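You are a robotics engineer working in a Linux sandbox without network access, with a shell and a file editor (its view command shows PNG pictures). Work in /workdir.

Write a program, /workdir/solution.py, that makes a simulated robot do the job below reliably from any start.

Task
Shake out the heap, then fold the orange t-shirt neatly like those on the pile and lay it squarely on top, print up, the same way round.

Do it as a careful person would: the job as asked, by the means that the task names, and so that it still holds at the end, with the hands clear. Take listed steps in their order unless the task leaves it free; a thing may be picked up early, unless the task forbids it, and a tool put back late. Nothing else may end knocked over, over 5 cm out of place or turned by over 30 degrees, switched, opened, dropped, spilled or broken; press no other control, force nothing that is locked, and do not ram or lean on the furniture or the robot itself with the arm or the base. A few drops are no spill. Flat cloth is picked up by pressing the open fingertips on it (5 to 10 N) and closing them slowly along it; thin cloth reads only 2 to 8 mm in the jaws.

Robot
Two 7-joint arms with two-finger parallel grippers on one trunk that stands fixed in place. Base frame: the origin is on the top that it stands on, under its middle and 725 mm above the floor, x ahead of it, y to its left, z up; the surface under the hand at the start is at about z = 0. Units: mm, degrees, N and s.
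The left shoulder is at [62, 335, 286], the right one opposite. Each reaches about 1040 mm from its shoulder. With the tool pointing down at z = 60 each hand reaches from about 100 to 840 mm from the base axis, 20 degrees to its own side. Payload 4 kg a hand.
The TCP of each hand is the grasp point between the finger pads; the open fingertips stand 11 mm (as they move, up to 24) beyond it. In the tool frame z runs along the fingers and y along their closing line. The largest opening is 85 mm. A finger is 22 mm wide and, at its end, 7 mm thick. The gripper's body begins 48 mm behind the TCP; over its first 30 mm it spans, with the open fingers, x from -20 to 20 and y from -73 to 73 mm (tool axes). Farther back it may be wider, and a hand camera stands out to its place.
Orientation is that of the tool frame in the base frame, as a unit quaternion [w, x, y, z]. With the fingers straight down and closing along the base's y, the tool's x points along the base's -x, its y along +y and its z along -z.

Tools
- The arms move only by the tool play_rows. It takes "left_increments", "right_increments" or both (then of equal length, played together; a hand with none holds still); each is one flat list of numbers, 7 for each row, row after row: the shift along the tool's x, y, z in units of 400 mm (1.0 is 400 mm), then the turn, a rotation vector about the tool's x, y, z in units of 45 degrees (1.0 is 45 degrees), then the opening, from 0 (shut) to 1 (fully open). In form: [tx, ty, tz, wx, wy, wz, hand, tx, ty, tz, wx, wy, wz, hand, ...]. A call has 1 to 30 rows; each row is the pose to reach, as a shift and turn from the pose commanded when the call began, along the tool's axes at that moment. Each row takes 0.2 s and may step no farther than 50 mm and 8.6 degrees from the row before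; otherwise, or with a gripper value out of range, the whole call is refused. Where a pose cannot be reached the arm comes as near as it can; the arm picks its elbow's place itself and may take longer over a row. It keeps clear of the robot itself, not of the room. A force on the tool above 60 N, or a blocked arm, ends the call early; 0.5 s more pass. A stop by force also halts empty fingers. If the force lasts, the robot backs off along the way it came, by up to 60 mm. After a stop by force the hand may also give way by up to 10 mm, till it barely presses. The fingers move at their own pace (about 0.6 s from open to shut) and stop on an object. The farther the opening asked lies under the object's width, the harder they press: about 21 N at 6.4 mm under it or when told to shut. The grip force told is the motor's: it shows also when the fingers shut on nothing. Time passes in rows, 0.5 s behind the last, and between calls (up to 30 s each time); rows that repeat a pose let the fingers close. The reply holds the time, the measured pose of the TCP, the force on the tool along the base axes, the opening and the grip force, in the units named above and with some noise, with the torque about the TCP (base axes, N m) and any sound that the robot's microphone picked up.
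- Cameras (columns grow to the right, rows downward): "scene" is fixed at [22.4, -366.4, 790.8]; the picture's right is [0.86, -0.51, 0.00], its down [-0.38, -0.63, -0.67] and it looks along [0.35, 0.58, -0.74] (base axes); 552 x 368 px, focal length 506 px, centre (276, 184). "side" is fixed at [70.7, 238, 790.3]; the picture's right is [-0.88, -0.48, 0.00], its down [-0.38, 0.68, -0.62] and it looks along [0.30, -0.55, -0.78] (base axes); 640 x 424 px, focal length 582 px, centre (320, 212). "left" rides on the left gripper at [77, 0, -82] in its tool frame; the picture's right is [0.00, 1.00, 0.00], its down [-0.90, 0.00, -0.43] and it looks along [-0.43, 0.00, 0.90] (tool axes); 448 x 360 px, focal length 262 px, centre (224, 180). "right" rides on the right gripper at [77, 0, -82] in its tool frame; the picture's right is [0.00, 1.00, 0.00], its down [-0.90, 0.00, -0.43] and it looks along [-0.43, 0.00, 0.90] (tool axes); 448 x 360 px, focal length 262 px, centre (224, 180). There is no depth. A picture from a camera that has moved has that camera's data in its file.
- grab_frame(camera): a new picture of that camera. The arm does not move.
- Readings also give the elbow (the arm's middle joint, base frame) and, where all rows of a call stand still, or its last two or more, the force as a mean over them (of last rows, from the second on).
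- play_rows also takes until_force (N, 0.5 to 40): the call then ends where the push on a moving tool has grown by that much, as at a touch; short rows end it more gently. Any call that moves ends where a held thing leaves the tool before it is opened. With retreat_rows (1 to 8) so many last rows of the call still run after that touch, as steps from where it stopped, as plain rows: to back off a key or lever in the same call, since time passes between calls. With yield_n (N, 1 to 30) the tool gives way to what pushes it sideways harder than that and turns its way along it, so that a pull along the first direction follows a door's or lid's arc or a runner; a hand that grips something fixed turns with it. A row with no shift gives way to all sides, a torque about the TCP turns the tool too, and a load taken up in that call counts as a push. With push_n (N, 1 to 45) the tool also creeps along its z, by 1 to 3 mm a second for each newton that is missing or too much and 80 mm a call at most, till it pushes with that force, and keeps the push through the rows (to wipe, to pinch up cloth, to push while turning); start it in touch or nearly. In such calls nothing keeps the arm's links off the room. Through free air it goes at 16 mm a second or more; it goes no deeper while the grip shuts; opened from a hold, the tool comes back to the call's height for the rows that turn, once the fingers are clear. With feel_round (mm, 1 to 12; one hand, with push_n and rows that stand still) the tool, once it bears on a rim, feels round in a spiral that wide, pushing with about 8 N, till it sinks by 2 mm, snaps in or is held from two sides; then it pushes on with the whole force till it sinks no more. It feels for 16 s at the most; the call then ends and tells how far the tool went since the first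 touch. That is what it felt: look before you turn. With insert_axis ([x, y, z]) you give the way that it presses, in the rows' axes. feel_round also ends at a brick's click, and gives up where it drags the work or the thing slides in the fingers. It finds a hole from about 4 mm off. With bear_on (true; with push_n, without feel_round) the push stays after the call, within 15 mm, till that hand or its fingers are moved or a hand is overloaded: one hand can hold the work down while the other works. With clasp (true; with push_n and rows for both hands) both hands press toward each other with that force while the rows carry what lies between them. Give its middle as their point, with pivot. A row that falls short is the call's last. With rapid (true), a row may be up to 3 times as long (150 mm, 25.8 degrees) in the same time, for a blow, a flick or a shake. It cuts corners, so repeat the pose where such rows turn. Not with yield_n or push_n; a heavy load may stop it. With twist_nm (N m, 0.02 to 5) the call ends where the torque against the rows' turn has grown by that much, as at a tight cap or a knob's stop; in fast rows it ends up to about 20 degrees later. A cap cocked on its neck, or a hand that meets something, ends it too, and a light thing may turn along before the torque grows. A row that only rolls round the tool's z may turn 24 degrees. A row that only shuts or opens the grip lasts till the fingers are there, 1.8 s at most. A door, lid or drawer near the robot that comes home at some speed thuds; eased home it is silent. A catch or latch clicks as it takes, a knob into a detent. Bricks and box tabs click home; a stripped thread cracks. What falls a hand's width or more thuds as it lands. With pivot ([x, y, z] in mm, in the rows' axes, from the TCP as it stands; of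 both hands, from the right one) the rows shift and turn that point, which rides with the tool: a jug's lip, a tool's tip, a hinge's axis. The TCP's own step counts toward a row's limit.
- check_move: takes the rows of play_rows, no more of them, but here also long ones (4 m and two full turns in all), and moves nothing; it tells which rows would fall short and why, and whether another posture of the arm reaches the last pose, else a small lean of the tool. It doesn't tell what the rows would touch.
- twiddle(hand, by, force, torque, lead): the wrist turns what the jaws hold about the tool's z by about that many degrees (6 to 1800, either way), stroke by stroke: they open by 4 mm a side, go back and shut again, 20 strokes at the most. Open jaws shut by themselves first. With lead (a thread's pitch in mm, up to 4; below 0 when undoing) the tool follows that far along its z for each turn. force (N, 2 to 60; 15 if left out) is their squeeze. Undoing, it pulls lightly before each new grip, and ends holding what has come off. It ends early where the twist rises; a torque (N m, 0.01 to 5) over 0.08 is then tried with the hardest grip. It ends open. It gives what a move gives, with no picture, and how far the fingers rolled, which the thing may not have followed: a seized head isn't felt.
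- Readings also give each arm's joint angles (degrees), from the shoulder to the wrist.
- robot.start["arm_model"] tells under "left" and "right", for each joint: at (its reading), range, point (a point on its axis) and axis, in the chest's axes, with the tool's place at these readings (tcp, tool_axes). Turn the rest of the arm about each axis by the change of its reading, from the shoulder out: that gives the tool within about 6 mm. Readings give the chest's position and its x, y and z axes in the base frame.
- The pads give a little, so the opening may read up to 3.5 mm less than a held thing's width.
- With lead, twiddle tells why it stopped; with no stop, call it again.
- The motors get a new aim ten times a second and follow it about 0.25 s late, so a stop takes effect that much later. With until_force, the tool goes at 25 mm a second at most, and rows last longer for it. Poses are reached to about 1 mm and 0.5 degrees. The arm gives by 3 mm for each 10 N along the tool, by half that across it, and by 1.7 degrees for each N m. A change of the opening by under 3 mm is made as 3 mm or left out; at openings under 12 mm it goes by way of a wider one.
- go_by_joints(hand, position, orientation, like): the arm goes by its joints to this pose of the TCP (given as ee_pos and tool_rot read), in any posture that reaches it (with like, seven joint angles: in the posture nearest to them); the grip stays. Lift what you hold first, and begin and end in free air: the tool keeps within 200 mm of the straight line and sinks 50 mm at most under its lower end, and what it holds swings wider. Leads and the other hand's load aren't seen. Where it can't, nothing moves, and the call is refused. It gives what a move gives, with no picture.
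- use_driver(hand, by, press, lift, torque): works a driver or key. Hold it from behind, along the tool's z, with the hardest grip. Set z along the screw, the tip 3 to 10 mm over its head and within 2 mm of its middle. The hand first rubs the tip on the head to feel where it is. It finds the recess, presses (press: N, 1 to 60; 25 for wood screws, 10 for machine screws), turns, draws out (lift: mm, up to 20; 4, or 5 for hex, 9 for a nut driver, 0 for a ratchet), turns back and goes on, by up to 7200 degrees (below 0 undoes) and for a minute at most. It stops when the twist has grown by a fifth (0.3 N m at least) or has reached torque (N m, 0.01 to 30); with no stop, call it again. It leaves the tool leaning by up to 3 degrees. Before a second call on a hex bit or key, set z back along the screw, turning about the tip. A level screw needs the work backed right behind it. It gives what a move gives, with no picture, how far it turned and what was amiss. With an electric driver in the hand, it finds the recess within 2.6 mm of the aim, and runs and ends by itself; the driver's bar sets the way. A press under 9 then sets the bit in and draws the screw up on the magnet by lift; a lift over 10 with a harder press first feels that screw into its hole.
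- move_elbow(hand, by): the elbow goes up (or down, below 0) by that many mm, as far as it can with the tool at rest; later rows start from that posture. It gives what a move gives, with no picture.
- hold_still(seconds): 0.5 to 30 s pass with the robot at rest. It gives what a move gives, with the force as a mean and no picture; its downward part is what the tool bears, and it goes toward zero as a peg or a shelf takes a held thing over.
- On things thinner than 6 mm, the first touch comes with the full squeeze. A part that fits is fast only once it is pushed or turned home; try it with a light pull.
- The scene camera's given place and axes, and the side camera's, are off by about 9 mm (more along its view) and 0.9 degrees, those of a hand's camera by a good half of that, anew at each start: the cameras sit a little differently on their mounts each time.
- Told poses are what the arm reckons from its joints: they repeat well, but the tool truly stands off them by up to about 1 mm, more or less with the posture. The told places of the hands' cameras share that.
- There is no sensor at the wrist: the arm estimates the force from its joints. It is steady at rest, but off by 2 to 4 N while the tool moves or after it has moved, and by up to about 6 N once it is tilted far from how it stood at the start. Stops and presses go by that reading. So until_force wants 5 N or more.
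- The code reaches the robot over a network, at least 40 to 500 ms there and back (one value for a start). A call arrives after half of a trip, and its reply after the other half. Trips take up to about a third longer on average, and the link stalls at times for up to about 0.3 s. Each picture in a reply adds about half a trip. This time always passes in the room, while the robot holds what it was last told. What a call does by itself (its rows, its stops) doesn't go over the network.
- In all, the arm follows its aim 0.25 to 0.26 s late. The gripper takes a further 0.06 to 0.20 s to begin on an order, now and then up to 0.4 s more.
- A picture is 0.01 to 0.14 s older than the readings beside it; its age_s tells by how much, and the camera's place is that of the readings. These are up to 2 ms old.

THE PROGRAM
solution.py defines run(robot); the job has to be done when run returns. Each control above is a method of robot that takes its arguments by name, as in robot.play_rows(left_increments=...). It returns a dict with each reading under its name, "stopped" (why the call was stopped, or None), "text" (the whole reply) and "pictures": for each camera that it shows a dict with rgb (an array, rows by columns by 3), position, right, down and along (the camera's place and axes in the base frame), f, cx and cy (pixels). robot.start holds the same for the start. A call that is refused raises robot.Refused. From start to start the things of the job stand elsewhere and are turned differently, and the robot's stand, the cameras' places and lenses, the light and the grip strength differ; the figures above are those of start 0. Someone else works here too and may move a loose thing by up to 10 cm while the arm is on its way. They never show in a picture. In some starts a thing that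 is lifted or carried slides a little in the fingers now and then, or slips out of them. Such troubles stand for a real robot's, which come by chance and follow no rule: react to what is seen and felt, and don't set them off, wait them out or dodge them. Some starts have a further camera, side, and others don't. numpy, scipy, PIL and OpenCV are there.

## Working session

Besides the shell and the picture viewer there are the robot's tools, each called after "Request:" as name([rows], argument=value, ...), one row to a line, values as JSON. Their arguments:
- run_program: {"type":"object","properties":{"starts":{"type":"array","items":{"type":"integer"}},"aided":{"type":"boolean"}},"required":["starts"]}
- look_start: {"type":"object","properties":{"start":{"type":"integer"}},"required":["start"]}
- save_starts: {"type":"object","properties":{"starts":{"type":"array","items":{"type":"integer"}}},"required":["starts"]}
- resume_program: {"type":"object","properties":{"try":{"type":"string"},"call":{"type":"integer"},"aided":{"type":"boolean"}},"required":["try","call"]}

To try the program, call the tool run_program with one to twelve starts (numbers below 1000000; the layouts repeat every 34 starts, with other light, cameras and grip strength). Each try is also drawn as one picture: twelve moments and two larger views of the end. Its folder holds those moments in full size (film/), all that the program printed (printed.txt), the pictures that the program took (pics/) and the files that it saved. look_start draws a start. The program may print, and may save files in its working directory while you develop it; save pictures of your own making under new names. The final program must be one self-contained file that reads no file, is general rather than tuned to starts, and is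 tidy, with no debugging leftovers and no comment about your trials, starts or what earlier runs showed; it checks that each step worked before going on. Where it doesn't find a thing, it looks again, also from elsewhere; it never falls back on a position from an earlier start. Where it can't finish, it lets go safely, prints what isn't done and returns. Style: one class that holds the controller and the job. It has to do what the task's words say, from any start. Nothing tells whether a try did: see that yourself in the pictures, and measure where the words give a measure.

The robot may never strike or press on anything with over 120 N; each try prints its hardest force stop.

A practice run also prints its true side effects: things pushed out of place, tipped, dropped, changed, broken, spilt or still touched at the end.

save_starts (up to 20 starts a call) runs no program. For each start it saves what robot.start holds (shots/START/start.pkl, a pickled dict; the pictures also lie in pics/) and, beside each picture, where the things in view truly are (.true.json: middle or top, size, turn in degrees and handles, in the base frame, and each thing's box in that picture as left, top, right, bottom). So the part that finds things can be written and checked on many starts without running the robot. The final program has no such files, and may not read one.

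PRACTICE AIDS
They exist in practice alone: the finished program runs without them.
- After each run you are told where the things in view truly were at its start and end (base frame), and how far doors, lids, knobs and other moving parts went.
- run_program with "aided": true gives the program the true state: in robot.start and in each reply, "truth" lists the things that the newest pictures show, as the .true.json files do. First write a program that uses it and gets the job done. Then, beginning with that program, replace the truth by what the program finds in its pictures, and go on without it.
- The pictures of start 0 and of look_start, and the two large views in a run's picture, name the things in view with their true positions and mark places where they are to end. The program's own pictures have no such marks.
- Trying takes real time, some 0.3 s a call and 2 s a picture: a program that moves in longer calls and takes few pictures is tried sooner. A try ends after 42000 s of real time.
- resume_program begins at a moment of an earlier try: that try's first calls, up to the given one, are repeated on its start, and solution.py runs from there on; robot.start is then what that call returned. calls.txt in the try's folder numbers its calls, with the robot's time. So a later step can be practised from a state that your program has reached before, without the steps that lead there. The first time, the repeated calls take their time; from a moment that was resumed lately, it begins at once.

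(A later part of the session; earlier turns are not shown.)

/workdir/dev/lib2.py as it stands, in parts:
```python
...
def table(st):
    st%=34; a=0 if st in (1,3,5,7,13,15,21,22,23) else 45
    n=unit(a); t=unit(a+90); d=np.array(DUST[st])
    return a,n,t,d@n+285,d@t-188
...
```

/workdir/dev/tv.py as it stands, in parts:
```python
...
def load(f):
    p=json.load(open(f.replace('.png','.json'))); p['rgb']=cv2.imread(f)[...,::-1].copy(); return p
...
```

```bash
cd /workdir; cat solution.py; cat dev/mock.py; cat dev/lib2.py; cat dev/mos.py
```

```text
import sys, os
sys.path.insert(0,'/workdir/dev')
from core2 import *
from lib2 import table, startno
#        stage2 inset endlean half carry
V={4:('a',25,35,'hem','collar'),38:('a',35,0,'hem','fold'),72:('b',25,35,'hem','collar'),106:('b',35,35,'hem','fold'),
   6:('b',25,0,'collar','collar'),40:('b',25,35,'collar','fold'),74:('a1',35,35,'collar','collar'),108:('b',35,0,'hem','collar'),
   17:('a',25,35,'collar','fold'),51:('b',18,35,'hem1','collar'),85:('b',18,35,'hem','fold'),119:('b',35,35,'collar','collar')}
def cand(path,closing,pitches=range(-40,41,10),vary=(-20,0,20)):
    path=np.array(path,float); x=left_of(closing); f=np.linspace(0,1,len(path))
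    g=np.array([(fl,p,dp) for fl in (0,180) for p in pitches for dp in vary],float)
    w=np.zeros((len(g),len(path),7)); w[...,:3]=path[:,:3]; w[...,3]=bearing(x)+g[:,:1]; w[...,6]=path[:,4]
    w[...,4:6]=(g[:,1:2]+g[:,2:3]*f)[...,None]*x+path[:,3,None]*closing
    return w
def above(w,dz=110): 
    u=w[:,:1].copy(); u[...,2]+=dz; return np.concatenate([u,w],1)
def leave(w):
    u=w[:,-1:].copy(); u[...,:3]-=attitude(u)[...,2]*35; u[...,6]=26; v=u.copy(); v[...,2]+=80; return np.concatenate([w,u,v],1)
def run(robot):
    st=startno(robot); a,n,t,wd,re=table(st); b=Core(robot); b.toward,b.wall,b.end=n,wd,re
    stage2,M,endlean,half,carry=V[st]; print(V[st]); mock=hasattr(type(robot),'mock')
    pile=max([x for x in robot.start['truth'] if x['name'].startswith('folded')],key=lambda x:x['centre'][2])
    def pinch(ws,slide,push=7):
        b.travel({h:w[0] for h,w in ws.items()})
        low={h:np.r_[w[1,:2],w[1,2]-20,w[1,3:]] for h,w in ws.items()}
        low={h:np.r_[w[:3]-attitude(w)[:,2]*tip_reach(w[6])+[0,0,3+7*np.sin(np.radians(norm(w[4:6])))],w[3:]] for h,w in low.items()}
        b.move({h:[w+np.r_[0,0,70,0,0,0,0],w+np.r_[0,0,30,0,0,0,0],w+np.r_[0,0,12,0,0,0,0],w] for h,w in low.items()}); b.log('low')
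        rows={}
        for h in ws:
            w=b.pose(h); g=w[6]
            rows[h]=np.array([w,w,w]+[np.r_[w[:2]+slide[h]*f,w[2:6],g*(1-f) if g*(1-f)>12 else 0] for f in (.2,.4,.6,.8,1,1,1)])
        b.play(rows,push_n=push); b.log('shut')
        for h in ws: b.sunk[h]=3
    def release(ws):
        b.move({h:[np.r_[w[-3,:6],26],w[-2],w[-1]] for h,w in ws.items()}); b.log('let go')
    def look(c,z=0,height=500):
        op={h:b.view(h,np.r_[c+[0,SIDE[h]*150],z],height) for h in HANDS}
        g,cost=b.choose(op,{h:.03*np.abs(b.solve(h,op[h][:,0])-b.joints(h)).max(1) for h in HANDS})
        b.travel({h:w[0] for h,w in g.items()},slack=45); b.snap('left','right','scene'); b.log('looked'); return b.shirt()
    def aloft(h,first,points,turn):
        out=[]
        for w in first:
            for lean in (0,15,30,45,60):
              for side in (-15,0,15):
                way=list(w)
                for p in points:
                    u=unit(bearing(p[:2]-b.shoulder[h][:2])); f=np.clip((p[2]-100)/350,0,1)
                    way.append(np.r_[p,w[0,3]+turn,-u*lean*f+left_of(u)*side,0])
                out.append(way)
        return leave(np.array(out))
    def fold(spots,f,lift,zs,zend,m,opening=None,el=None):
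        opening=opening or m+10; op=[]; e0=endlean if el is None else el
        for p,q in spots:
            R=norm(q-p)/2; ops=[]; bias=[]
            for el in sorted({e0,e0/2,0,-15}):
                path=[(*(p-f*(opening/2+3)),zs+20,0,opening)]
                for u in np.linspace(0,1,9)[1:]:
                    s=(1-np.cos(np.pi*u))/2*.5+u*.5
                    path.append((*(p+(q-p)*s),24+zs+(zend-zs)*u+lift*R*np.sin(np.pi*u)**.8*(u<1),el*np.clip(2*u-.8,0,1),0))
                path[-1]=(*(q+f*24*np.sin(np.radians(el))),zend+24*np.cos(np.radians(el))+3,el,0)
                ops.append(leave(above(cand(path,f)))); bias+=[.15*abs(el-e0)]*len(ops[-1])
            op.append(np.concatenate(ops))
        ch=[b.choose(dict(zip(hs,op)),{h:np.array(bias) for h in hs}) for hs in (HANDS,HANDS[::-1])]
        w,c=min(ch,key=lambda x:x[1]); print('   fold cost',round(c),{h:(round(x[1,4:6]@left_of(f)),round(x[-3,4:6]@left_of(f)),round(x[-3,4:6]@f)) for h,x in w.items()})
        if len(w)==1: park(HANDS['left' in w])
        pinch(w,{h:f*opening/2 for h in w})
        b.move({h:x[2:6] for h,x in w.items()},step=32); b.log('half way'); b.snap('scene')
        b.move({h:x[6:-2] for h,x in w.items()},step=32); b.log('folded'); release(w)
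    def park(h):
        op=np.array([[np.r_[(340,220) if h=='left' else (330,-480),330,y,0,0,85.]] for y in range(0,360,20)])
        g,_=b.choose({h:op},{h:.03*np.abs(b.solve(h,op[:,0])-b.joints(h)).max(1)}); b.travel({h:g[h][0]},slack=45)
    # ---- cuffs
    sh=b.shirt(); c=np.array(sh['centre'][:2]); ax=unit(bearing(np.array(sh['own_corners'][2][:2])-c)); ay=left_of(ax)
    G={'right':c+ax*117+ay*7,'left':c-ax*102-ay*13}
    e=e0=unit(225); s=s0=-left_of(e); O=O0=np.array([385,-90.])-220*e; sg=SIDE
    F=lambda x,y:O+s*x+e*y
    w,cost=b.choose({h:aloft(h,above(cand([(*G[h],24,0,42),(*G[h],140,0,0)],ay,range(-20,21,10),(0,))),[np.r_[F(sg[h]*x,y),z] for x,y,z in [(215,150,440),(230,10,400),(230,20,340),(230,180,185),(230,345,32)]],wrap(bearing(-s)-bearing(ax))) for h in HANDS}); print('cuffs',round(cost))
    pinch(w,{h:np.zeros(2) for h in HANDS})
    b.move({h:w[h][2:4] for h in HANDS}); b.log('up')
    b.move({h:[w[h][3]+np.r_[s*sg[h]*60,0,0,0,0,0]] for h in HANDS},step=10,until_force=5); b.log('taut')
    half_span=norm(b.position('left')-b.position('right'))/2-10; print('half span',half_span)
    if mock: half_span=230
    P={h:np.r_[F(sg[h]*(half_span-8),150),b.pose(h)[2:]] for h in HANDS}
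    b.play({h:np.array([P[h]+np.r_[e*d,z,0,0,0,0] for d,z in [(0,0),(45,20),(45,20),(-45,-20),(-45,-20),(45,20),(45,20),(-45,-20),(-45,-20),(0,0)]]) for h in HANDS},rapid=True); b.log('shaken')
    for h in HANDS: w[h][4:,:2]+=s*sg[h]*(half_span-230)
    b.move({h:w[h][4:-2] for h in HANDS},step=36); b.log('laid'); release(w)
    def frame(sh):
        if mock: return O,e,s,{1:F(235,322),-1:F(-235,322)},F(0,220)
        oc=np.array(sh['own_corners'])[:,:2]; o=oc[:2].mean(0); ss=unit(bearing(oc[0]-oc[1])); ss*=np.sign(ss@s)
        ee=left_of(ss); ee*=np.sign(ee@e)
        return o,ee,ss,{int(np.sign((p-o)@ss)):p for p in oc[2:]},np.array(sh['neck'][:2])
    O,e,s,cuffs,neck=frame(look(F(0,200)))
    yn=(neck-O)@e; xn=(neck-O)@s; print('neck at',xn,yn)
    if stage2=='a':
        fold([(F(xn+k*105,yn+52),F(k*105,392)) for k in (1,-1)],e,.8,7,4,0,opening=28,el=20)
    elif stage2=='a1':
        fold([(F(xn+62,yn+18),F(62,415))],e,.8,7,4,0,opening=28,el=20)
    else:
        first={h:above(cand([(*F(sg[h]*140,8),24,0,36)],e,range(-20,21,10),(0,))) for h in HANDS}; turn=wrap(bearing(e0)-bearing(e)); e1=e; O,e,s=O0,e0,s0
        w,cost=b.choose({h:aloft(h,first[h],[np.r_[F(sg[h]*140,y),z] for y,z in [(120,200),(300,490),(440,480),(425,430),(230,230),(20,30)]],turn) for h in HANDS}); print('hem',round(cost))
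        pinch(w,{h:e1*18 for h in HANDS})
        b.move({h:w[h][2:4] for h in HANDS}); b.log('hem up'); b.snap('scene')
        b.move({h:w[h][4:-2] for h in HANDS},step=36); b.log('hem laid'); release(w)
    O,e,s,cuffs,neck=frame(look(F(0,220)))
    for side in (-1,1):
        tip=cuffs.get(side,F(side*235,322)); hem=F(side*(159-M),22); sl=tip+s*side*(12-M)
        fold([(hem,F(side*(182-159+M),22)),(sl,F(side*(182-247+M),322))],-s*side,.7,4,8 if side<0 else 12,M)
        sh=look(F(0,220))
    if not mock: O=np.array(sh['own_corners'])[:2,:2].mean(0); e=unit(bearing(np.array(sh['neck'][:2])-O)); s=left_of(e)*np.sign(left_of(e)@s)
    if half[:3]=='hem':
        fold([(F(k*70,M),F(k*70,415-M)) for k in ((1,-1) if half=='hem' else (0,))],e,.7,8,22,M); C=F(0,325); collar=e; flip=True
    else:
        fold([(F(k*72,425-M),F(k*72,M-5)) for k in (1,-1)],-e,.7,10,22,M); C=F(0,95); collar=-e; flip=False
    look(C,20,400)
    d=collar if carry=='collar' else -collar; depth=45 if carry=='collar' else 40; edge=100 if carry=='collar' else 115
    inner=C+d*(edge-depth); opening=depth+18
    psi=pile['yaw']+90; pc=np.array(pile['centre'][:2]); pd=unit(psi) if carry=='collar' else -unit(psi); L=115+edge-depth
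    turn=wrap(bearing(pd)-bearing(-d if flip else d))
    far=pc-pd*115
    op=above(cand([(*(inner+d*(opening/2+3)),32,0,opening),(*(inner-d*L*.4),24+L*.75,0,0),(*(inner-d*L*.8),24+L+70,0,0)],d,(-20,-10,0,10,20),(0,))); full=[]; bias=[]
    for o in op:
      for tn in (turn,turn-360*np.sign(turn)):
        y=o[0][3]+tn
        for el in sorted({endlean,endlean/2,0,-20}):
          for p in (-20,0,20):
            full.append(list(o)+[np.r_[xy,z,y,pd*r+left_of(pd)*p,0] for xy,z,r in ((far-pd*15,48+24+L+50,0),(far,48+24+L-5,0),(far+pd*L*.5,48+26+L*.5,el*.5),(far+pd*(L+24*np.sin(np.radians(el))),48+14+24*np.cos(np.radians(el)),el))]); bias.append(.15*abs(el-endlean)+.1*abs(p)+.01*abs(tn))
    park('left')
    w,cost=b.choose({'right':leave(np.array(full))},{'right':np.array(bias)}); print('carry',round(cost),np.round(w['right'][[1,-3]]).tolist())
    pinch(w,{'right':-d*opening/2},push=8)
    b.move({'right':w['right'][2:4]},step=32); b.log('lifted'); b.snap('scene'); b.shirt()
    b.move({'right':w['right'][3:-2]},step=32); b.log('on pile'); release(w)
    g,cost=b.choose({'right':b.view('right',np.r_[pc,60],380)}); b.travel({'right':g['right'][0]},slack=60); b.snap('right','scene'); b.shirt()
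    b.log('end')
import sys,pickle,json,glob,copy; sys.path.insert(0,'/workdir/dev'); sys.path.insert(0,'/workdir')
from lib2 import *
class Mock:
    mock=0
    class Refused(Exception): pass
    def __init__(s,st):
        s.mock=st; s.start=pickle.load(open(f'/workdir/shots/{st%34}/start.pkl','rb')); th={}
        for f in glob.glob(f'/workdir/shots/{st%34}/pics/*.true.json'):
            for t in json.load(open(f))['things']: th[(t['name'],tuple(t['centre']))]=t
        s.start['truth']=list(th.values()); s.arm={h:Arm(s.start,h) for h in HANDS}; s.q={h:np.array(s.start[h+'_joint angles']) for h in HANDS}; s.w={h:85. for h in HANDS}; s.t=0
    def reply(s):
        r=dict(s.start); r['time']=round(s.t,1); r['text']=''; r['truth']=None
        for h in HANDS:
            p,R,P,_=s.arm[h].fk(s.q[h]); x=Rot.from_matrix(R).as_quat()
            r[h+'_ee_pos']=np.round(p,1).tolist(); r[h+'_tool_rot']=[x[3],*x[:3]]; r[h+'_joint angles']=s.q[h].tolist(); r[h+'_grip_width']=round(max(4,s.w[h]),1); r[h+'_elbow']=P[3].tolist()
        return r
    def play_rows(s,**k):
        f=3 if k.get('rapid') else 1
        for h in HANDS:
            if h+'_increments' not in k: continue
            A=np.array(k[h+'_increments']).reshape(-1,7); assert len(A)<=30
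            p0,R0,_,_=s.arm[h].fk(s.q[h]); prev=np.zeros(7)
            for a in A:
                assert np.linalg.norm(a[:3]-prev[:3])*400<=50*f,'step'
                assert np.degrees((Rot.from_rotvec(np.radians(prev[3:6]*45)).inv()*Rot.from_rotvec(np.radians(a[3:6]*45))).magnitude())<=8.6*f,'turn'
                assert 0<=a[6]<=1
                s.q[h]=s.arm[h].track(s.q[h],p0+R0@a[:3]*400,R0@Rot.from_rotvec(np.radians(a[3:6]*45)).as_matrix()); prev=a
            s.w[h]=85*A[-1,6]
        s.t+=.2*len(A)+.7; return s.reply()
    def go_by_joints(s,hand,position,orientation,like):
        s.q[hand]=s.arm[hand].track(like,np.array(position),qrot(orientation).as_matrix()); s.t+=3; return s.reply()
    def move_elbow(s,hand,by):
        p,R,_,_=s.arm[hand].fk(s.q[hand]); q=s.q[hand].copy()
        if abs(q[2])<90:
            for _ in range(30):
                q[2]*=.8; q=s.arm[hand].track(q,p,R,w=np.array([1,1,.02,1,1,1,1]))
            s.q[hand]=q
        s.t+=3; return s.reply()
    def grab_frame(s,camera): return s.reply()
    def hold_still(s,seconds): s.t+=seconds; return s.reply()
if __name__=='__main__':
    import solution
    for st in map(int,sys.argv[1:]):
        print('=== start',st); solution.run(Mock(st))
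import numpy as np, cv2, time, pickle, os, json
from scipy.spatial.transform import Rotation as Rot
from kin import Arm
HANDS=('left','right'); CAM=np.array([77,0,-82.])
def qrot(q): return Rot.from_quat([q[1],q[2],q[3],q[0]])
def unit(a): return np.array([np.cos(np.radians(a)),np.sin(np.radians(a))])
def ang(v): return float(np.degrees(np.arctan2(v[1],v[0])))
def wrap(a): return (a+180)%360-180
def rz(a): return Rot.from_euler('z',a,degrees=True)
def ry(a): return Rot.from_euler('y',a,degrees=True)
def ext(w): return 24-(56.7-np.sqrt(57**2-(w/2-6)**2))
SH={'left':np.array([60,330.]),'right':np.array([60,-330.])}
def azim(h,p): return ang(np.asarray(p[:2])-SH[h])
def autotilt(h,p):
    r=np.linalg.norm(np.asarray(p[:2])-SH[h]); t=np.arange(-45,95,.5); tr=np.radians(t)
    x=r-309.5*np.sin(tr); z=p[2]+309.5*np.cos(tr)-286; D=np.hypot(x,z)
    fore=np.degrees(np.arctan2(z,x)-np.arccos(np.clip((D*D+314**2-421**2)/(2*D*314),-1,1)))
    cost=np.abs(t)+5*np.maximum(0,D-705)+5*np.maximum(0,275-D)+10*np.maximum(0,fore+90-t-105)
    return float(t[cost.argmin()])
def orient(h,p,yaw,tilt=None,pitch=0):
    a=azim(h,p)
    if tilt is None: tilt=autotilt(h,p)
    return rz(a)*ry(-tilt)*rz(yaw-a)*ry(180-pitch)
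def legal(h,p,yaw):
    a=azim(h,p); return a+(yaw-a)%360
class Bot:
    def __init__(s,robot,wall=None):
        s.r=robot; s.last=robot.start; s.grip={h:(1.0 if robot.start[h+'_grip_width']>20 else 0.0) for h in HANDS}; s.t0=time.time()
        s.arm={h:Arm(robot.start,h) for h in HANDS}; s.wall=wall; s.truth=robot.start.get('truth'); s.mock=hasattr(type(robot),'mock')
        s.st={}
        for h in HANDS:
            p=s.pos(h); a=azim(h,p); z=s.rot(h).apply([0,0,1]); tilt=np.degrees(np.arctan2(z[:2]@unit(a),-z[2]))
            x=(ry(tilt)*rz(-a)*s.rot(h)).apply([-1,0,0])
            s.st[h]=np.array([*p,legal(h,p,a+ang(x)),tilt,0,s.grip[h]])
    def pos(s,h): return np.array(s.last[h+'_ee_pos'],float)
    def rot(s,h): return qrot(s.last[h+'_tool_rot'])
    def q(s,h): return np.array(s.last[h+'_joint angles'],float)
    def log(s,tag=''):
        l=s.last
        print(f"[{time.time()-s.t0:5.0f}s sim {l['time']:.1f}] {tag}",*(f"{h[0]}:{l[h+'_ee_pos']} F{l[h+'_wrist_force']} w{l[h+'_grip_width']}" for h in HANDS),l.get('stopped') or '',flush=True)
    def shirt(s):
        t=[t for t in (s.truth or []) if t['name']=='orange t-shirt']; return t[0] if t else None
    def clear(s,h,q):
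        p,R,P,A=s.arm[h].fk(q); n,d=s.wall
        pts=[(P[3],55),(P[5],55),(p-R[:,2]*150,50),(p+R@CAM,30),(p+R@[0,65,-50],10),(p+R@[0,-65,-50],10)]
        return min(d-x[:2]@n-r for x,r in pts)
    def check(s,h,P):
        q=s.q(h); arm=s.arm[h]; wc=1e9; jm=1e9; j=0
        for p,r,g in P:
            q=arm.track(q,p,r.as_matrix()); wc=min(wc,s.clear(h,q)); m=np.minimum(q-arm.rng[:,0],arm.rng[:,1]-q)
            if m.min()<jm: jm,j=m.min(),m.argmin()+1
        if wc<25 or jm<3: print('   !!!',h,'wall',round(wc),'joint',j,round(jm),np.round(q))
    def rows(s,paths,**kw):
        n=len(next(iter(paths.values())))
        for h in paths: s.check(h,paths[h])
        for i in range(0,n,30):
            a={}
            for h,P in paths.items():
                p0,r0=s.pos(h),s.rot(h); inc=[]
                for p,r,g in P[i:i+30]:
                    inc+=list(r0.inv().apply(np.array(p)-p0)/400)+list(np.degrees((r0.inv()*r).as_rotvec())/45)+[min(1,max(0,g))]
                a[h+'_increments']=[float(v) for v in inc]
            s.last=s.r.play_rows(**a,**kw)
            if s.last['stopped'] or 'out of reach' in s.last['text']:
                print('   NOTE',[l for l in s.last['text'].split('\n') if 'stopped' in l or 'reach' in l or 'leant' in l])
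            if s.last['stopped']: break
        for h in paths:
            if s.last['stopped'] or 'push_n' in kw: s.st[h][:3]=s.pos(h)
        return s.last
    def way(s,h,prev,p=None,yaw=None,tilt=None,pitch=None,g=None,dz=0):
        w=prev.copy()
        if p is not None: w[:len(p)]=p
        w[2]+=dz
        if yaw is not None: w[3]=legal(h,w[:3],yaw)
        w[4]=autotilt(h,w[:3]) if tilt is None else tilt
        if pitch is not None: w[5]=pitch
        if g is not None: w[6]=g
        return w
    def pose(s,h,w): return w[:3],orient(h,w[:3],w[3],w[4],w[5]),w[6]
    def move(s,step=45,astep=8,hold=0,nmin=1,**kw):
        W={h:kw.pop(h) for h in HANDS if h in kw}
        W={h:(w if isinstance(w,list) else [w]) for h,w in W.items()}
        paths={h:[] for h in W}
        for k in range(len(next(iter(W.values())))):
            tg={h:s.way(h,s.st[h],**W[h][k]) for h in W}; n=nmin
            for h in W:
                a,b=s.st[h],tg[h]; R=[s.pose(h,a+(b-a)*t)[1] for t in np.linspace(0,1,9)]
                turn=8*max(np.degrees((u.inv()*v).magnitude()) for u,v in zip(R,R[1:]))
                n=max(n,int(np.ceil(np.linalg.norm(b[:3]-a[:3])/step-1e-6)),int(np.ceil(turn/astep)))
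            for h in W:
                a,b=s.st[h],tg[h]; paths[h]+=[s.pose(h,a+(b-a)*i/n) for i in range(1,n+1)]; s.st[h]=b
        for h in W: paths[h]+=[paths[h][-1]]*hold
        return s.rows(paths,**kw)
    def canon(s,h,p,R,yaw):
        a=azim(h,p); arm=s.arm[h]; sg=-1 if arm.ax[6]@arm.R[:,2]<0 else 1
        q=np.array([-a,25,0,90,0,65,0.]); 
        if h=='right': q[0]=-a*np.sign(-arm.ax[0][2])
        best=None
        for q7 in range(-170,171,20):
            q[6]=q7; p0,R0,_,_=arm.fk(q); e=Rot.from_matrix(R0.T@R.as_matrix()).magnitude()
            if best is None or e<best[0]: best=(e,q.copy(),p0,R0)
        _,q,p0,R0=best; rv=Rot.from_matrix(R0.T@R.as_matrix()).as_rotvec()
        for t in np.linspace(0,1,10): q=arm.track(q,p0+(p-p0)*t,R0@Rot.from_rotvec(rv*t).as_matrix(),w=np.array([1,1,.02,1,1,1,1]))
        q[6]=wrap(q[6]); return q
    def jump(s,h,**kw):
        w=s.way(h,s.st[h],**kw); w[6]=s.st[h][6]; p,R,_=s.pose(h,w); q=s.canon(h,p,R,w[3]); x=R.as_quat()
        wc=min(s.clear(h,s.q(h)+(q-s.q(h))*t) for t in np.linspace(0,1,20))
        s.last=s.r.go_by_joints(hand=h,position=[float(v) for v in p],orientation=[float(x[3]),*map(float,x[:3])],like=[float(v) for v in q]); s.st[h]=w
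        print('   jump',h,'wall',round(wc),'want',np.round(q),'got',np.round(s.q(h)),s.last['stopped'] or '')
    def snap(s,*cams):
        out=[]
        for c in cams:
            r=s.r.grab_frame(camera=c); out.append(r['pictures'][c])
            if r.get('truth') and any(t['name']=='orange t-shirt' for t in r['truth']): s.truth=r['truth']
        t=s.shirt()
        if t: print('   truth',{k:t[k] for k in ('centre','own_corners','neck','lies_open','top_z')})
        return out
DUST={0:(525,-221),1:(415,-577),2:(525,-221),3:(415,-577),4:(701,-327),5:(465,-227),6:(701,-327),7:(465,-227),8:(560,-327),9:(560,-327),10:(560,-186),11:(595,-221),12:(631,-256),13:(465,-627),14:(560,-256),15:(465,-627),16:(560,-186),17:(701,-327),18:(631,-256),19:(560,-256),20:(595,-221),21:(215,-627),22:(415,-577),23:(165,-527),24:(560,-256),25:(560,-256),26:(631,-256),27:(631,-256),28:(595,-221),29:(560,-186),30:(631,-256),31:(631,-256),32:(489,-186),33:(631,-256)}
def table(st):
    st%=34; a=0 if st in (1,3,5,7,13,15,21,22,23) else 45
    n=unit(a); t=unit(a+90); d=np.array(DUST[st])
    return a,n,t,d@n+285,d@t-188
def startno(robot):
    return robot.mock if hasattr(type(robot),'mock') else int(os.getcwd().split('start')[1].split('_')[0])
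# mos.py out cols cx cy heading W H res z  run:idx ...   (idx-th left/right pair of a run) ; up = heading
import sys,json,glob,cv2,numpy as np,os
def load(f):
    p=json.load(open(f.replace('.png','.json'))); p['rgb']=cv2.imread(f)[...,::-1].copy(); return p
def ortho(ps,c,heading,W,H,res,z):
    e=np.array([np.cos(np.radians(heading)),np.sin(np.radians(heading))]); r=np.array([e[1],-e[0]])
    Y,X=np.meshgrid(np.arange(H/2,-H/2,-res),np.arange(-W/2,W/2,res),indexing='ij')
    Q=np.dstack([c[0]+X*r[0]+Y*e[0],c[1]+X*r[1]+Y*e[1],np.full(X.shape,z)]); out=np.zeros(X.shape+(3,),np.uint8); best=np.full(X.shape,-1e9)
    for p in ps:
        P=Q-p['position']; w=P@p['along']; u=P@p['right']/w*p['f']+p['cx']-.5; v=P@p['down']/w*p['f']+p['cy']-.5
        im=cv2.remap(p['rgb'],u.astype('f4'),v.astype('f4'),cv2.INTER_CUBIC); h,wd=p['rgb'].shape[:2]
        ok=(w>0)&(u>0)&(u<wd-1)&(v>0)&(v<h-1); sc=np.where(ok,-np.linalg.norm(P[...,:2],axis=-1)-1000*((v>205)&(wd<500)),-1e9)
        m=sc>best; out[m]=im[m]; best[m]=sc[m]
    for y in range(-int(H/2)//50*50,int(H/2)+1,50):
        for x in range(-int(W/2)//50*50,int(W/2)+1,50): cv2.circle(out,(int((x+W/2)/res),int((H/2-y)/res)),2 if x==0 and y==0 else 1,(0,0,255),-1)
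    return out
def looks(run):
    fs=sorted(glob.glob(f'/workdir/runs/{run}/pics/*_left.png')+glob.glob(f'/workdir/runs/{run}/pics/*_right.png')); G=[]; last=-9
    for f in fs:
        k=int(os.path.basename(f)[:3])
        if k==0: continue
        if k>last+1: G.append([])
        G[-1].append(f); last=k
    return G
if __name__=='__main__':
    out,cols=sys.argv[1],int(sys.argv[2]); cx,cy,hd,W,H,res,z=map(float,sys.argv[3:10]); ims=[]
    for a in sys.argv[10:]:
        run,ks=a.split(':'); run=run.replace('s','_start')
        for k in ks.split(','):
            G=looks(run); im=ortho([load(f) for f in G[int(k)]] if int(k)<len(G) else [],(cx,cy),hd,W,H,res,z); cv2.putText(im,f'{run[4:]}:{k}',(3,14),0,.45,(0,255,255),1); ims.append(im)
    while len(ims)%cols: ims.append(np.zeros_like(ims[0]))
    cv2.imwrite(out,np.vstack([np.hstack(ims[i:i+cols]) for i in range(0,len(ims),cols)])[...,::-1],[cv2.IMWRITE_JPEG_QUALITY,88])
```

```bash
cd /workdir; python3 dev/mos.py dev/t.jpg 6 385 -90 225 620 640 2.0 5 007s72:0,1,2,3,4 007s85:0 007s6:0,1,2,3,4 007s85:1 007s85:2,3,4 007s51:1,2,3; ls runs; ls runs/007_start85/pics | tr '\n' ' '; cat runs/007_start85/printed.txt | cut -c1-220 | tail -32
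```

```text
002_start1
004_start4
005_start13
005_start4
005_start6
006_start1
006_start13
006_start15
006_start17
006_start22
006_start3
006_start4
006_start6
007_start106
007_start108
007_start119
007_start17
007_start38
007_start4
007_start40
007_start51
007_start6
007_start72
007_start74
007_start85
000_left.json 000_left.png 000_right.json 000_right.png 000_scene.json 000_scene.png 000_side.json 000_side.png 017_left.json 017_left.png 018_right.json 018_right.png 019_scene.json 019_scene.png 027_scene.json 027_scene.png 032_left.json 032_left.png 033_right.json 033_right.png 034_scene.json 034_scene.png 042_scene.json 042_scene.png 048_left.json 048_left.png 049_right.json 049_right.png 050_scene.json 050_scene.png 056_scene.json 056_scene.png 061_left.json 061_left.png 062_right.json 062_right.png 063_scene.json 063_scene.png 071_scene.json 071_scene.png 075_left.json 075_left.png 076_right.json 076_right.png 077_scene.json 077_scene.png 084_scene.json 084_scene.png 089_right.json 089_right.png 090_scene.json 090_scene.png [ 1544s sim 94.7] folded l:[541.6, 22.5, 34.1] F[-2.2, -0.5, 1.1] w2.4 r:[258.5, -112.6, 30.1] F[4.4, 2.7, -0.1] w3.5 
[ 1577s sim 96.2] let go l:[539.8, 35.8, 146.5] F[-0.5, 1.6, -0.1] w26.5 r:[245.2, -99.3, 139.7] F[1.3, 1.8, -1.7] w26.5 
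   route ['right', 'left'] 35 
[ 1602s sim 104.3] looked l:[340.3, 71.9, 417.9] F[1.5, 0.4, -0.7] w26.5 r:[400.1, -211.7, 418.3] F[-0.9, 0.5, -2.3] w26.5 
   truth {'own_corners': [[439.0, 174.0, 7.0], [539.0, 14.0, 17.0], [281.0, -149.0, 21.0], [230.0, -30.0, 12.0]], 'neck': [236.0, -223.0, 2.0], 'lies_open': 0.62, 'top_z': 34.0}
   fold cost 0 {'left': (-10, -30, 35), 'right': (10, -10, 35)}
[ 1649s sim 110.3] low l:[407.9, 160.1, 31.9] F[-0.6, 0.9, -0.3] w26.5 r:[225.2, -18.2, 31.3] F[-0.3, 0.5, -0.2] w26.5 
[ 1741s sim 112.9] shut l:[418.7, 152.2, 26.7] F[-1.6, 3.0, 8.4] w0.0 r:[234.1, -27.5, 28.6] F[-1.3, 2.4, 6.9] w3.2 
[ 1785s sim 114.7] half way l:[456.6, 113.5, 67.0] F[-0.2, -0.4, 0.0] w0.0 r:[283.5, -114.0, 97.8] F[-0.9, 0.9, -0.6] w3.2 
[ 1850s sim 117.0] folded l:[500.3, 67.6, 34.4] F[0.9, 0.5, -0.9] w0.0 r:[341.9, -201.2, 33.6] F[-0.2, -1.1, 0.2] w3.2 
[ 1876s sim 118.5] let go l:[502.5, 42.1, 139.4] F[1.7, 0.6, -1.5] w25.9 r:[351.2, -220.2, 143.0] F[-1.2, -1.6, -0.6] w25.9 
[ 1886s sim 121.7] looked l:[364.7, 27.1, 417.9] F[0.4, 0.9, -0.3] w85.3 r:[410.4, -229.5, 417.2] F[0.0, 0.0, -1.4] w85.3 
   truth {'own_corners': [[413.0, 82.0, 6.0], [507.0, 36.0, 17.0], [290.0, -166.0, 13.0], [303.0, -157.0, 30.0]], 'neck': [240.0, -233.0, 2.0], 'lies_open': 0.36, 'top_z': 44.0}
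   fold cost 0 {'left': (0, 0, 0), 'right': (30, 30, 35)}
   route ['left', 'right'] 40 
[ 1919s sim 131.9] low l:[403.3, 100.3, 34.1] F[0.4, 0.2, -0.2] w27.5 r:[524.2, 8.8, 34.8] F[-0.2, -1.4, -0.5] w28.1 
[ 2002s sim 134.5] shut l:[396.9, 89.1, 27.5] F[0.9, 3.0, 7.8] w1.1 r:[513.1, 3.4, 29.8] F[0.5, -0.6, 7.6] w2.7 
[ 2167s sim 137.7] half way l:[277.5, -65.0, 170.6] F[0.7, 0.3, -0.8] w1.1 r:[392.2, -151.6, 170.1] F[0.1, -1.3, -0.5] w2.7 
[ 2365s sim 140.2] folded l:[165.2, -216.0, 48.1] F[0.1, 0.4, -0.2] w1.1 r:[267.9, -311.1, 43.7] F[1.5, -2.3, 0.0] w2.7 
[ 2423s sim 141.6] let go l:[165.1, -215.5, 164.8] F[0.4, 0.2, -1.8] w26.5 r:[270.5, -336.5, 149.4] F[0.2, -2.3, -1.0] w25.7 
[ 2442s sim 144.7] looked l:[276.1, -58.0, 338.4] F[0.0, -0.2, -1.2] w85.3 r:[277.5, -355.6, 337.0] F[0.2, -0.2, -0.4] w84.8 
   truth {'own_corners': [[177.0, -228.0, 14.0], [239.0, -297.0, 8.0], [281.0, -178.0, 11.0], [292.0, -172.0, 25.0]], 'neck': [233.0, -245.0, 2.0], 'lies_open': 0.21, 'top_z': 60.0}
carry 0 [[329.0, -115.0, 32.0, 143.0, 16.0, -12.0, 58.0], [418.0, -606.0, 82.0, 158.0, -13.0, -32.0, 0.0]]
   route ['right'] 55 
[ 2483s sim 152.3] low l:[340.3, 219.7, 330.9] F[0.3, 0.3, -0.8] w85.3 r:[333.2, -119.4, 35.5] F[0.2, 0.1, 1.6] w58.1 
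[ 2597s sim 155.2] shut l:[340.3, 219.8, 330.9] F[0.3, 0.3, -0.8] w85.3 r:[317.6, -141.3, 35.9] F[1.7, 0.5, 11.4] w9.7 
[ 2694s sim 158.5] lifted l:[340.3, 219.7, 330.9] F[0.3, 0.2, -0.8] w85.3 r:[217.1, -262.3, 283.1] F[-0.4, -0.2, -0.3] w9.2 
   truth {'own_corners': [[130.0, -224.0, 108.0], [206.0, -306.0, 92.0], [212.0, -251.0, 168.0], [205.0, -272.0, 200.0]], 'neck': [194.0, -215.0, 90.0], 'lies_open': 0.11, 'top_z': 296.0}
[ 2829s sim 163.9] on pile l:[340.2, 219.7, 330.9] F[0.2, 0.2, -0.9] w85.3 r:[417.5, -606.7, 83.2] F[1.9, -0.2, 3.1] w9.2 
[ 2859s sim 165.4] let go l:[340.3, 219.7, 330.8] F[0.2, 0.2, -0.8] w85.3 r:[410.4, -624.3, 189.8] F[1.0, -2.0, 0.0] w26.5 
   truth {'own_corners': [[415.0, -456.0, 64.0], [512.0, -507.0, 58.0], [473.0, -518.0, 67.0], [465.0, -546.0, 60.0]], 'neck': [460.0, -425.0, 49.0], 'lies_open': 0.22, 'top_z': 106.0}
[ 2875s sim 170.7] end l:[340.3, 219.7, 330.8] F[0.3, 0.3, -0.9] w85.3 r:[442.1, -524.1, 358.1] F[0.4, 0.1, -1.7] w85.3 
```

View /workdir/dev/t.jpg

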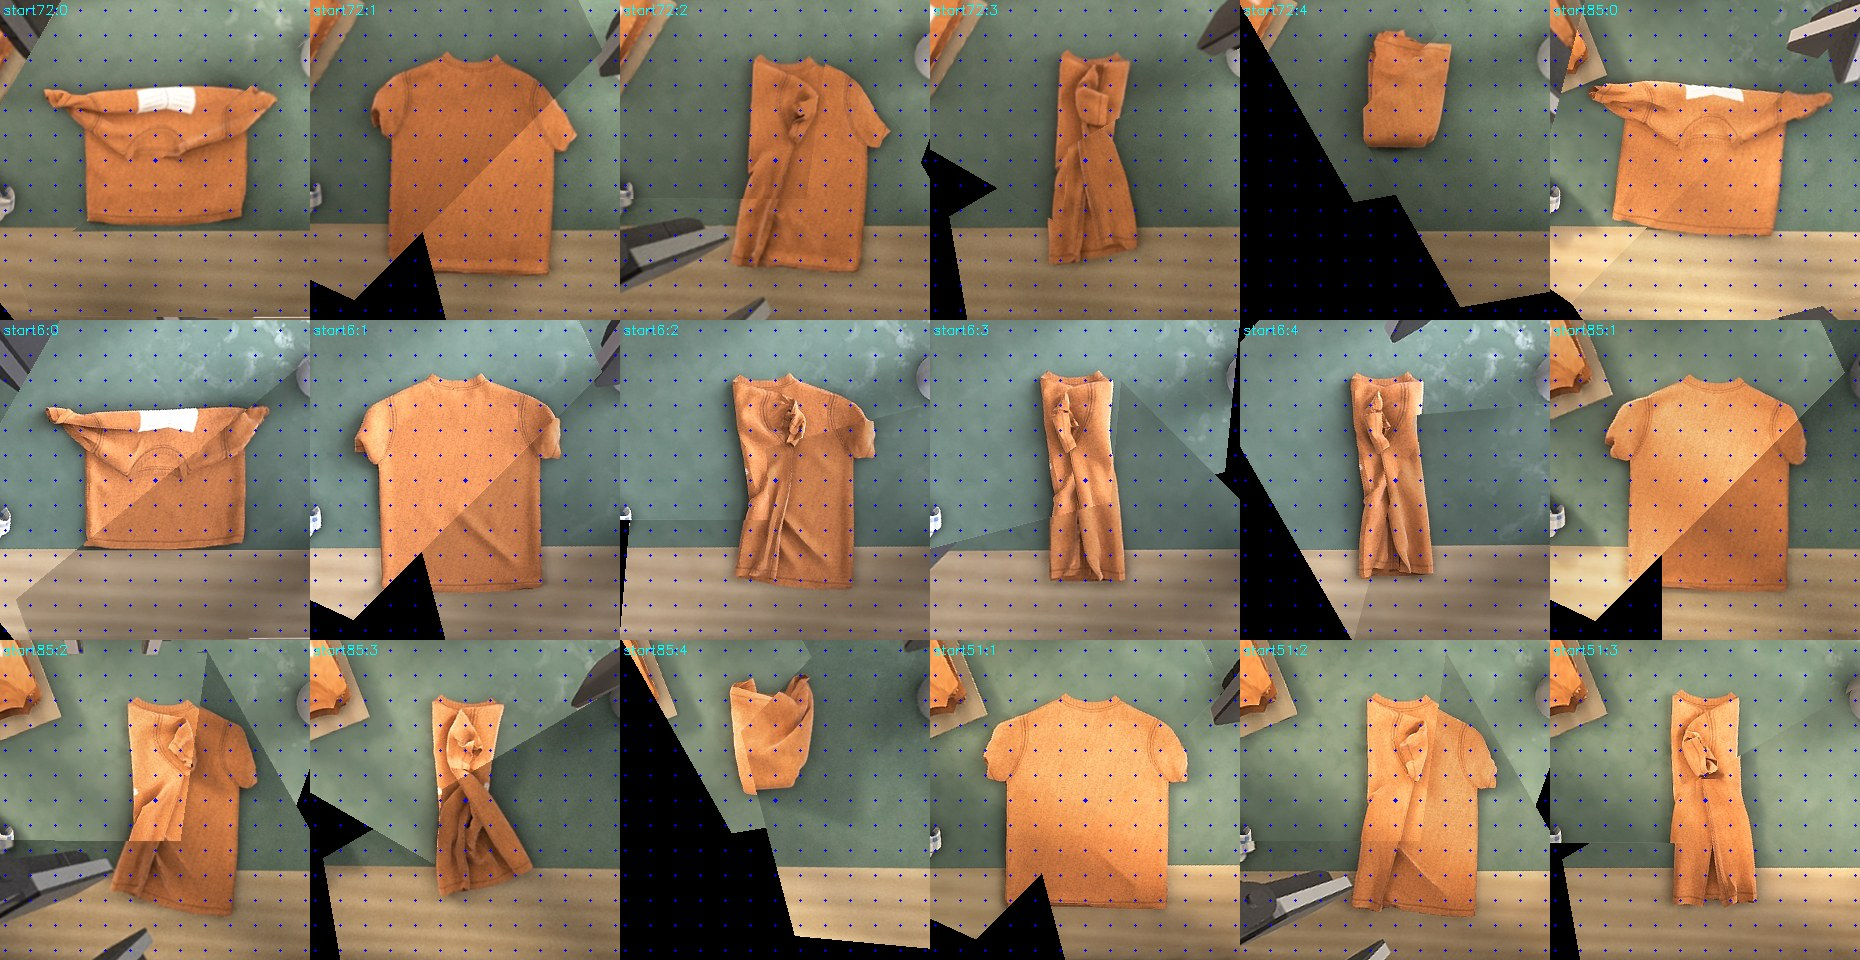

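View /workdir/start0/pics/000_scene.png

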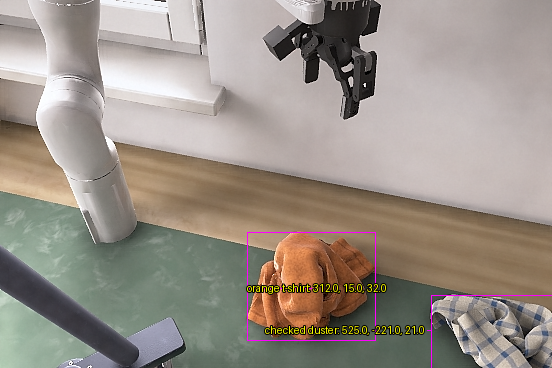

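```bash
cd /workdir; cat > dev/list3.py <<'E'
import sys,json,glob,pickle; sys.path.insert(0,'/workdir/dev')
from lib2 import *
for st in range(34):
    th={}
    for f in glob.glob(f'/workdir/shots/{st}/pics/*.true.json'):
        for t in json.load(open(f))['things']: th[(t['name'],tuple(t['centre']))]=t
    s=pickle.load(open(f'/workdir/shots/{st}/start.pkl','rb'))
    a,n,t,wd,re=table(st)
    out=[]
    for x in th.values():
        if x['name'].startswith('orange'): out.append(f"heap {x['centre'][:2]}")
        elif x['name'].startswith('folded') and x['centre'][2]>28: out.append(f"pile {x['centre'][:2]} {x['yaw']+90:.0f}")
        elif x['name'].startswith(('folded','checked')): pass
        else: out.append(f"{x['name'][:12]} {x['centre'][:2]}")
    print(st,a,round(wd),round(re),'side' in s['pictures'],np.round(s['left_ee_pos']).astype(int),np.round(s['right_ee_pos']).astype(int),'; '.join(sorted(out)))
E
python3 dev/list3.py | sed 's/\.0//g'; cat dev/place.py; cat dev/tv.py; cat dev/tile.py
```

```text
0 45 500 -716 True [367  83 367] [ 448 -308  324] heap [312, 15]; pile [345, -415] 61; shirt board [344, -408]
1 0 700 -765 True [456 -60 372] [ 415 -628  267] heap [447, -297]; pile [151, -534] -4; shirt board [157, -530]
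2 45 500 -716 True [430 162 345] [ 402 -223  360] heap [347, 11]; pile [342, -412] 48; shirt board [342, -405]
3 0 700 -765 True [460 -13 372] [ 377 -501  372] heap [412, -300]; pile [109, -512] -2
4 45 549 -915 True [537  84 316] [ 359 -287  346] heap [469, -149]; pile [458, -536] 15; shirt board [462, -530]
5 0 750 -415 True [416 195 300] [ 491 -234  295] heap [463, 46]; pile [222, -163] -2; shirt board [227, -159]
6 45 549 -915 True [458  49 373] [ 367 -277  351] heap [468, -173]; pile [550, -541] 44
7 0 750 -415 True [397 233 317] [ 440 -133  278] heap [490, 60]; pile [219, -165] 3; shirt board [224, -160]
8 45 450 -815 True [457  46 362] [ 452 -435  344] heap [366, -97]; pile [381, -508] 57; shirt board [380, -501]
9 45 450 -815 True [459 -29 372] [ 474 -437  348] heap [382, -112]; pile [325, -566] 24; shirt board [328, -560]
10 45 549 -716 True [428 167 272] [ 489 -238  266] heap [396, 70]; pile [397, -362] 48; shirt board [397, -355]
11 45 549 -765 True [428 169 283] [ 406 -216  356] heap [432, 7]; pile [366, -450] 71; shirt board [364, -444]
12 45 550 -815 True [434 150 340] [ 500 -373  307] heap [460, -55]; pile [453, -484] 58; shirt board [451, -477]
13 0 750 -815 True [544  -5 293] [ 436 -450  361] heap [502, -340]; pile [204, -618] -1
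14 45 500 -765 True [456  61 372] [ 361 -284  364] heap [380, -4]; pile [312, -442] 53; shirt board [312, -435]
15 0 750 -815 True [456 -55 372] [ 438 -594  332] heap [433, -343]; pile [164, -629] 19; shirt board [168, -622]
16 45 549 -716 True [423 180 271] [ 419 -188  344] heap [395, 53]; pile [382, -428] 51; shirt board [382, -421]
17 45 549 -915 True [537  83 324] [ 372 -270  324] heap [553, -94]; pile [451, -524] 68; shirt board [449, -518]
18 45 550 -815 True [449 102 293] [ 501 -290  281] heap [404, -52]; pile [372, -420] 36; shirt board [373, -413]
19 45 500 -765 True [442 126 315] [ 382 -254  364] heap [340, -31]; pile [301, -414] 40; shirt board [302, -407]
20 45 549 -765 True [442 127 278] [ 470 -272  339] heap [430, 25]; pile [411, -425] 66; shirt board [409, -419]
21 0 500 -815 True [374 -43 242] [ 403 -523  338] heap [281, -370]
22 0 700 -765 True [459 -21 372] [ 408 -565  303] heap [375, -278]; pile [164, -572] -2; shirt board [169, -567]
23 0 450 -715 True [369 -73 372] [ 305 -344  325] heap [182, -216]
24 45 500 -765 True [362 102 343] [ 496 -301  274] heap [362, -20]; pile [309, -433] 48; shirt board [310, -426]
25 45 500 -765 True [441 130 345] [ 452 -303  322] heap [415, -12]; pile [316, -458] 67; shirt board [314, -451]
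26 45 550 -815 True [450  96 314] [ 408 -210  343] heap [462, -28]; pile [359, -436] 58; shirt board [358, -429]
27 45 550 -815 True [442 127 327] [ 462 -286  349] heap [417, -73]; pile [381, -443] 69; shirt board [379, -436]
28 45 549 -765 True [450  94 304] [ 457 -294  291] heap [425, 36]; pile [342, -410] 55; shirt board [341, -403]
29 45 549 -716 True [438 141 283] [ 502 -207  278] heap [373, 57]; pile [373, -421] 47; shirt board [373, -414]
30 45 550 -815 True [442 129 288] [ 512 -389  333] heap [468, -51]; pile [434, -431] 64; shirt board [432, -424]
31 45 550 -815 True [443 122 332] [ 476 -265  299] heap [388, -47]; pile [409, -448] 17; shirt board [412, -442]
32 45 499 -665 True [427 170 280] [ 416 -198  337] heap [263, 31]; pile [349, -381] 49; shirt board [349, -374]
33 45 550 -815 True [440 133 314] [ 394 -237  368] heap [489, -24]; pile [391, -408] 31; shirt board [393, -401]
import sys,pickle,glob,json; sys.path.insert(0,'/workdir/dev')
from core import *
from lib2 import table
from mock import Mock
OUT=np.array([(160,0),(160,145),(160,280),(205,270),(255,325),(138,398),(55,440),(0,440),(80,0),(0,0),(0,200)],float); OUT=np.r_[OUT,OUT*[-1,1]]
def box(p,c,yaw,half):
    u=unit(yaw); q=np.abs(np.stack([(p-c)@u,(p-c)@left_of(u)],-1))-half
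    return norm(over(q))+np.minimum(q.max(-1),0)
def cand(path,closing,pitches=(-40,-20,0,20,40),vary=(-20,0,20),rolls=(0,)):
    path=np.array(path,float); x=left_of(closing); f=np.linspace(0,1,len(path))
    g=np.array([(fl,p,dp,r) for fl in (0,180) for p in pitches for dp in vary for r in rolls],float)
    w=np.zeros((len(g),len(path),7)); w[...,:3]=path[:,:3]; w[...,3]=bearing(x)+g[:,:1]; w[...,6]=path[:,4]
    w[...,4:6]=(g[:,1:2]+g[:,2:3]*f)[...,None]*x+(path[:,3]+g[:,3:4]*f)[...,None]*closing
    return w
def pair(b,A,B):
    if (A[0,0,1]-B[0,0,1])<0: A,B=B,A
    return b.choose({'left':A,'right':B})[1]
def free(b,h,p,yaw):
    u=unit(bearing(p[:2]-b.shoulder[h][:2]))
    return np.array([[np.r_[p,yaw+y,-u*l+left_of(u)*s,0]] for l in range(-30,76,15) for s in (-25,0,25) for y in (0,180)])
def steps(b,O,e):
    s=left_of(e); F=lambda x,y:O+s*x+e*y; c={}
    for side in (-1,1):
        f=-s*side
        c['side%d'%side]=pair(b,cand([(*F(side*155,22),28,0,0),(*F(side*92,22),70,0,0),(*F(side*45,22),32,0,0)],f,rolls=(0,25)),cand([(*F(side*243,322),28,0,0),(*F(side*92,322),140,0,0),(*F(-side*50,322),36,0,0)],f,rolls=(0,25)))
    c['hem']=pair(b,*[cand([(*F(x,8),32,0,0),(*F(x,215),170,0,0),(*F(x,400),45,0,0)],e,rolls=(-20,0,25)) for x in (-72,72)])
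    c['collar']=pair(b,*[cand([(*F(x,420),32,0,0),(*F(x,215),170,0,0),(*F(x,15),45,0,0)],-e,rolls=(-20,0,25)) for x in (-72,72)])
    c['flap']=pair(b,*[cand([(*F(x,240),32,0,0),(*F(x,325),90,0,0),(*F(x,400),30,0,0)],e,rolls=(-20,0,25)) for x in (-105,105)])
    def hang(x,y,z):
        P=sorted([np.r_[F(k*x,y),z] for k in (-1,1)],key=lambda p:-p[1])
        return b.choose({h:free(b,h,p,bearing(s)) for h,p in zip(HANDS,P)})[1]
    c['cuffs']=max(hang(230,0,380),hang(230,335,32))
    c['hang']=max(hang(140,430,470),hang(140,20,30))
    c['pickC']=b.choose({'right':cand([(*F(0,415),36,0,0)],e,(-20,0,20),(0,))})[1]
    c['pickH']=b.choose({'right':cand([(*F(0,10),36,0,0)],e,(-20,0,20),(0,))})[1]
    return c
def setup(st):
    r=Mock(st); a,n,t,wd,re=table(st); b=Core(r); b.toward,b.wall,b.end=n,wd,re
    pile=max([x for x in r.start['truth'] if x['name'].startswith('folded')],key=lambda x:x['centre'][2])
    def clear(p):
        d=wd-p@n
        return np.minimum.reduce([d-15,800-d,box(p,n*(wd-285)+t*(re+188),a,np.array([85,120])),box(p,np.array(pile['centre'][:2]),pile['yaw'],np.array([110,135])),
            box(p,np.array([-15,0]),0,np.array([60,30]))-15,norm(p-[60,330])-50,norm(p-[60,-330])-50])
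    return b,a,n,t,wd,re,clear
if __name__=='__main__':
  for st in map(int,sys.argv[1:]):
    b,a,n,t,wd,re,clear=setup(st); res=[]
    for ang in range(0,360,15):
        e=unit(ang); s=left_of(e); C=np.array([(x,y) for x in range(200,620,25) for y in range(-400,300,25)],float)
        P=C[:,None]+OUT[:,:1]*s+(OUT[:,1:]-220)*e; m=clear(P).min(1); ok=np.where(m>min(15,m.max()-10))[0]
        if m.max()<-15: continue
        best=None
        ok=ok[np.argsort(norm(C[ok]-[400,-30]))[:60]]
        for i in ok[::max(1,len(ok)//10)]:
            c=steps(b,C[i]-220*e,e); tot=c['side1']+c['side-1']+min(c['hem']+c['pickC'],c['collar']+c['pickH'])+min(c['hang'],c['flap']+c['cuffs'])+2*over(15-m[i])
            if best is None or tot<best[0]: best=(tot,ang,C[i],m[i],c)
        res.append(best)
    print('start',st,'a',a,'wall',round(wd),'v0',round(-re))
    for tot,ang,C,m,c in sorted(res,key=lambda r:r[0])[:7]: print('  ',round(tot),'heading',ang,C,'clear',round(m),{k:round(v) for k,v in c.items()})
# table-frame ortho views:  tv.py out cols z d0 d1 v0 v1 res files...
import sys,json,cv2,numpy as np,re
sys.path.insert(0,'/workdir/dev'); from lib2 import table
def load(f):
    p=json.load(open(f.replace('.png','.json'))); p['rgb']=cv2.imread(f)[...,::-1].copy(); return p
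def tview(f,z,d0,d1,v0,v1,res,grid=50):
    st=int(re.search(r'(?:start|shots/)(\d+)',f).group(1)); a,n,t,wd,re_=table(st); p=load(f)
    D,V=np.meshgrid(np.arange(d0,d1,res),np.arange(v1,v0,-res),indexing='ij')
    P=np.dstack([n[0]*(wd-D)+t[0]*(re_+V),n[1]*(wd-D)+t[1]*(re_+V),np.full(D.shape,z)])-p['position']
    w=P@p['along']; u=P@p['right']/w*p['f']+p['cx']-.5; v=P@p['down']/w*p['f']+p['cy']-.5
    im=cv2.remap(p['rgb'],u.astype('f4'),v.astype('f4'),cv2.INTER_CUBIC); im[w<0]=0
    for d in range(int(np.ceil(d0/grid))*grid,int(d1),grid):
        for x in range(int(np.ceil(v0/grid))*grid,int(v1),grid): cv2.circle(im,(int((v1-x)/res),int((d-d0)/res)),1,(0,0,255),-1)
        if d%100==0: cv2.putText(im,str(d),(0,int((d-d0)/res)+4),0,.4,(255,255,0),1)
    for x in range(int(np.ceil(v0/100))*100,int(v1),100): cv2.putText(im,str(x),(int((v1-x)/res)-12,im.shape[0]-3),0,.4,(255,255,0),1)
    cv2.putText(im,f.replace('runs/','').replace('pics/','').replace('.png','').replace('start','s'),(30,14),0,0.45,(0,255,255),1)
    return im
if __name__=='__main__':
    out,cols=sys.argv[1],int(sys.argv[2]); A=list(map(float,sys.argv[3:9])); ims=[tview(f,*A) for f in sys.argv[9:]]
    while len(ims)%cols: ims.append(np.zeros_like(ims[0]))
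    cv2.imwrite(out,np.vstack([np.hstack(ims[i:i+cols]) for i in range(0,len(ims),cols)])[...,::-1],[cv2.IMWRITE_JPEG_QUALITY,88])
import sys,cv2,numpy as np,json,os
# tile.py out cols width files...
out,cols,w=sys.argv[1],int(sys.argv[2]),int(sys.argv[3]); ims=[]
h=None
for f in sys.argv[4:]:
    im=cv2.imread(f)
    if h is None: h=int(im.shape[0]*w/im.shape[1])
    s=min(w/im.shape[1],h/im.shape[0]); im=cv2.resize(im,None,fx=s,fy=s,interpolation=cv2.INTER_CUBIC if s>1 else cv2.INTER_AREA)[:h,:w]
    c=np.zeros((h,w,3),np.uint8); c[:im.shape[0],:im.shape[1]]=im
    cv2.putText(c,f.replace('runs/','').replace('pics/','').replace('.png','').replace('start','s'),(3,14),0,0.45,(0,255,255),1); ims.append(c)
while len(ims)%cols: ims.append(np.zeros_like(ims[0]))
cv2.imwrite(out,np.vstack([np.hstack(ims[i:i+cols]) for i in range(0,len(ims),cols)]),[cv2.IMWRITE_JPEG_QUALITY,88])
```

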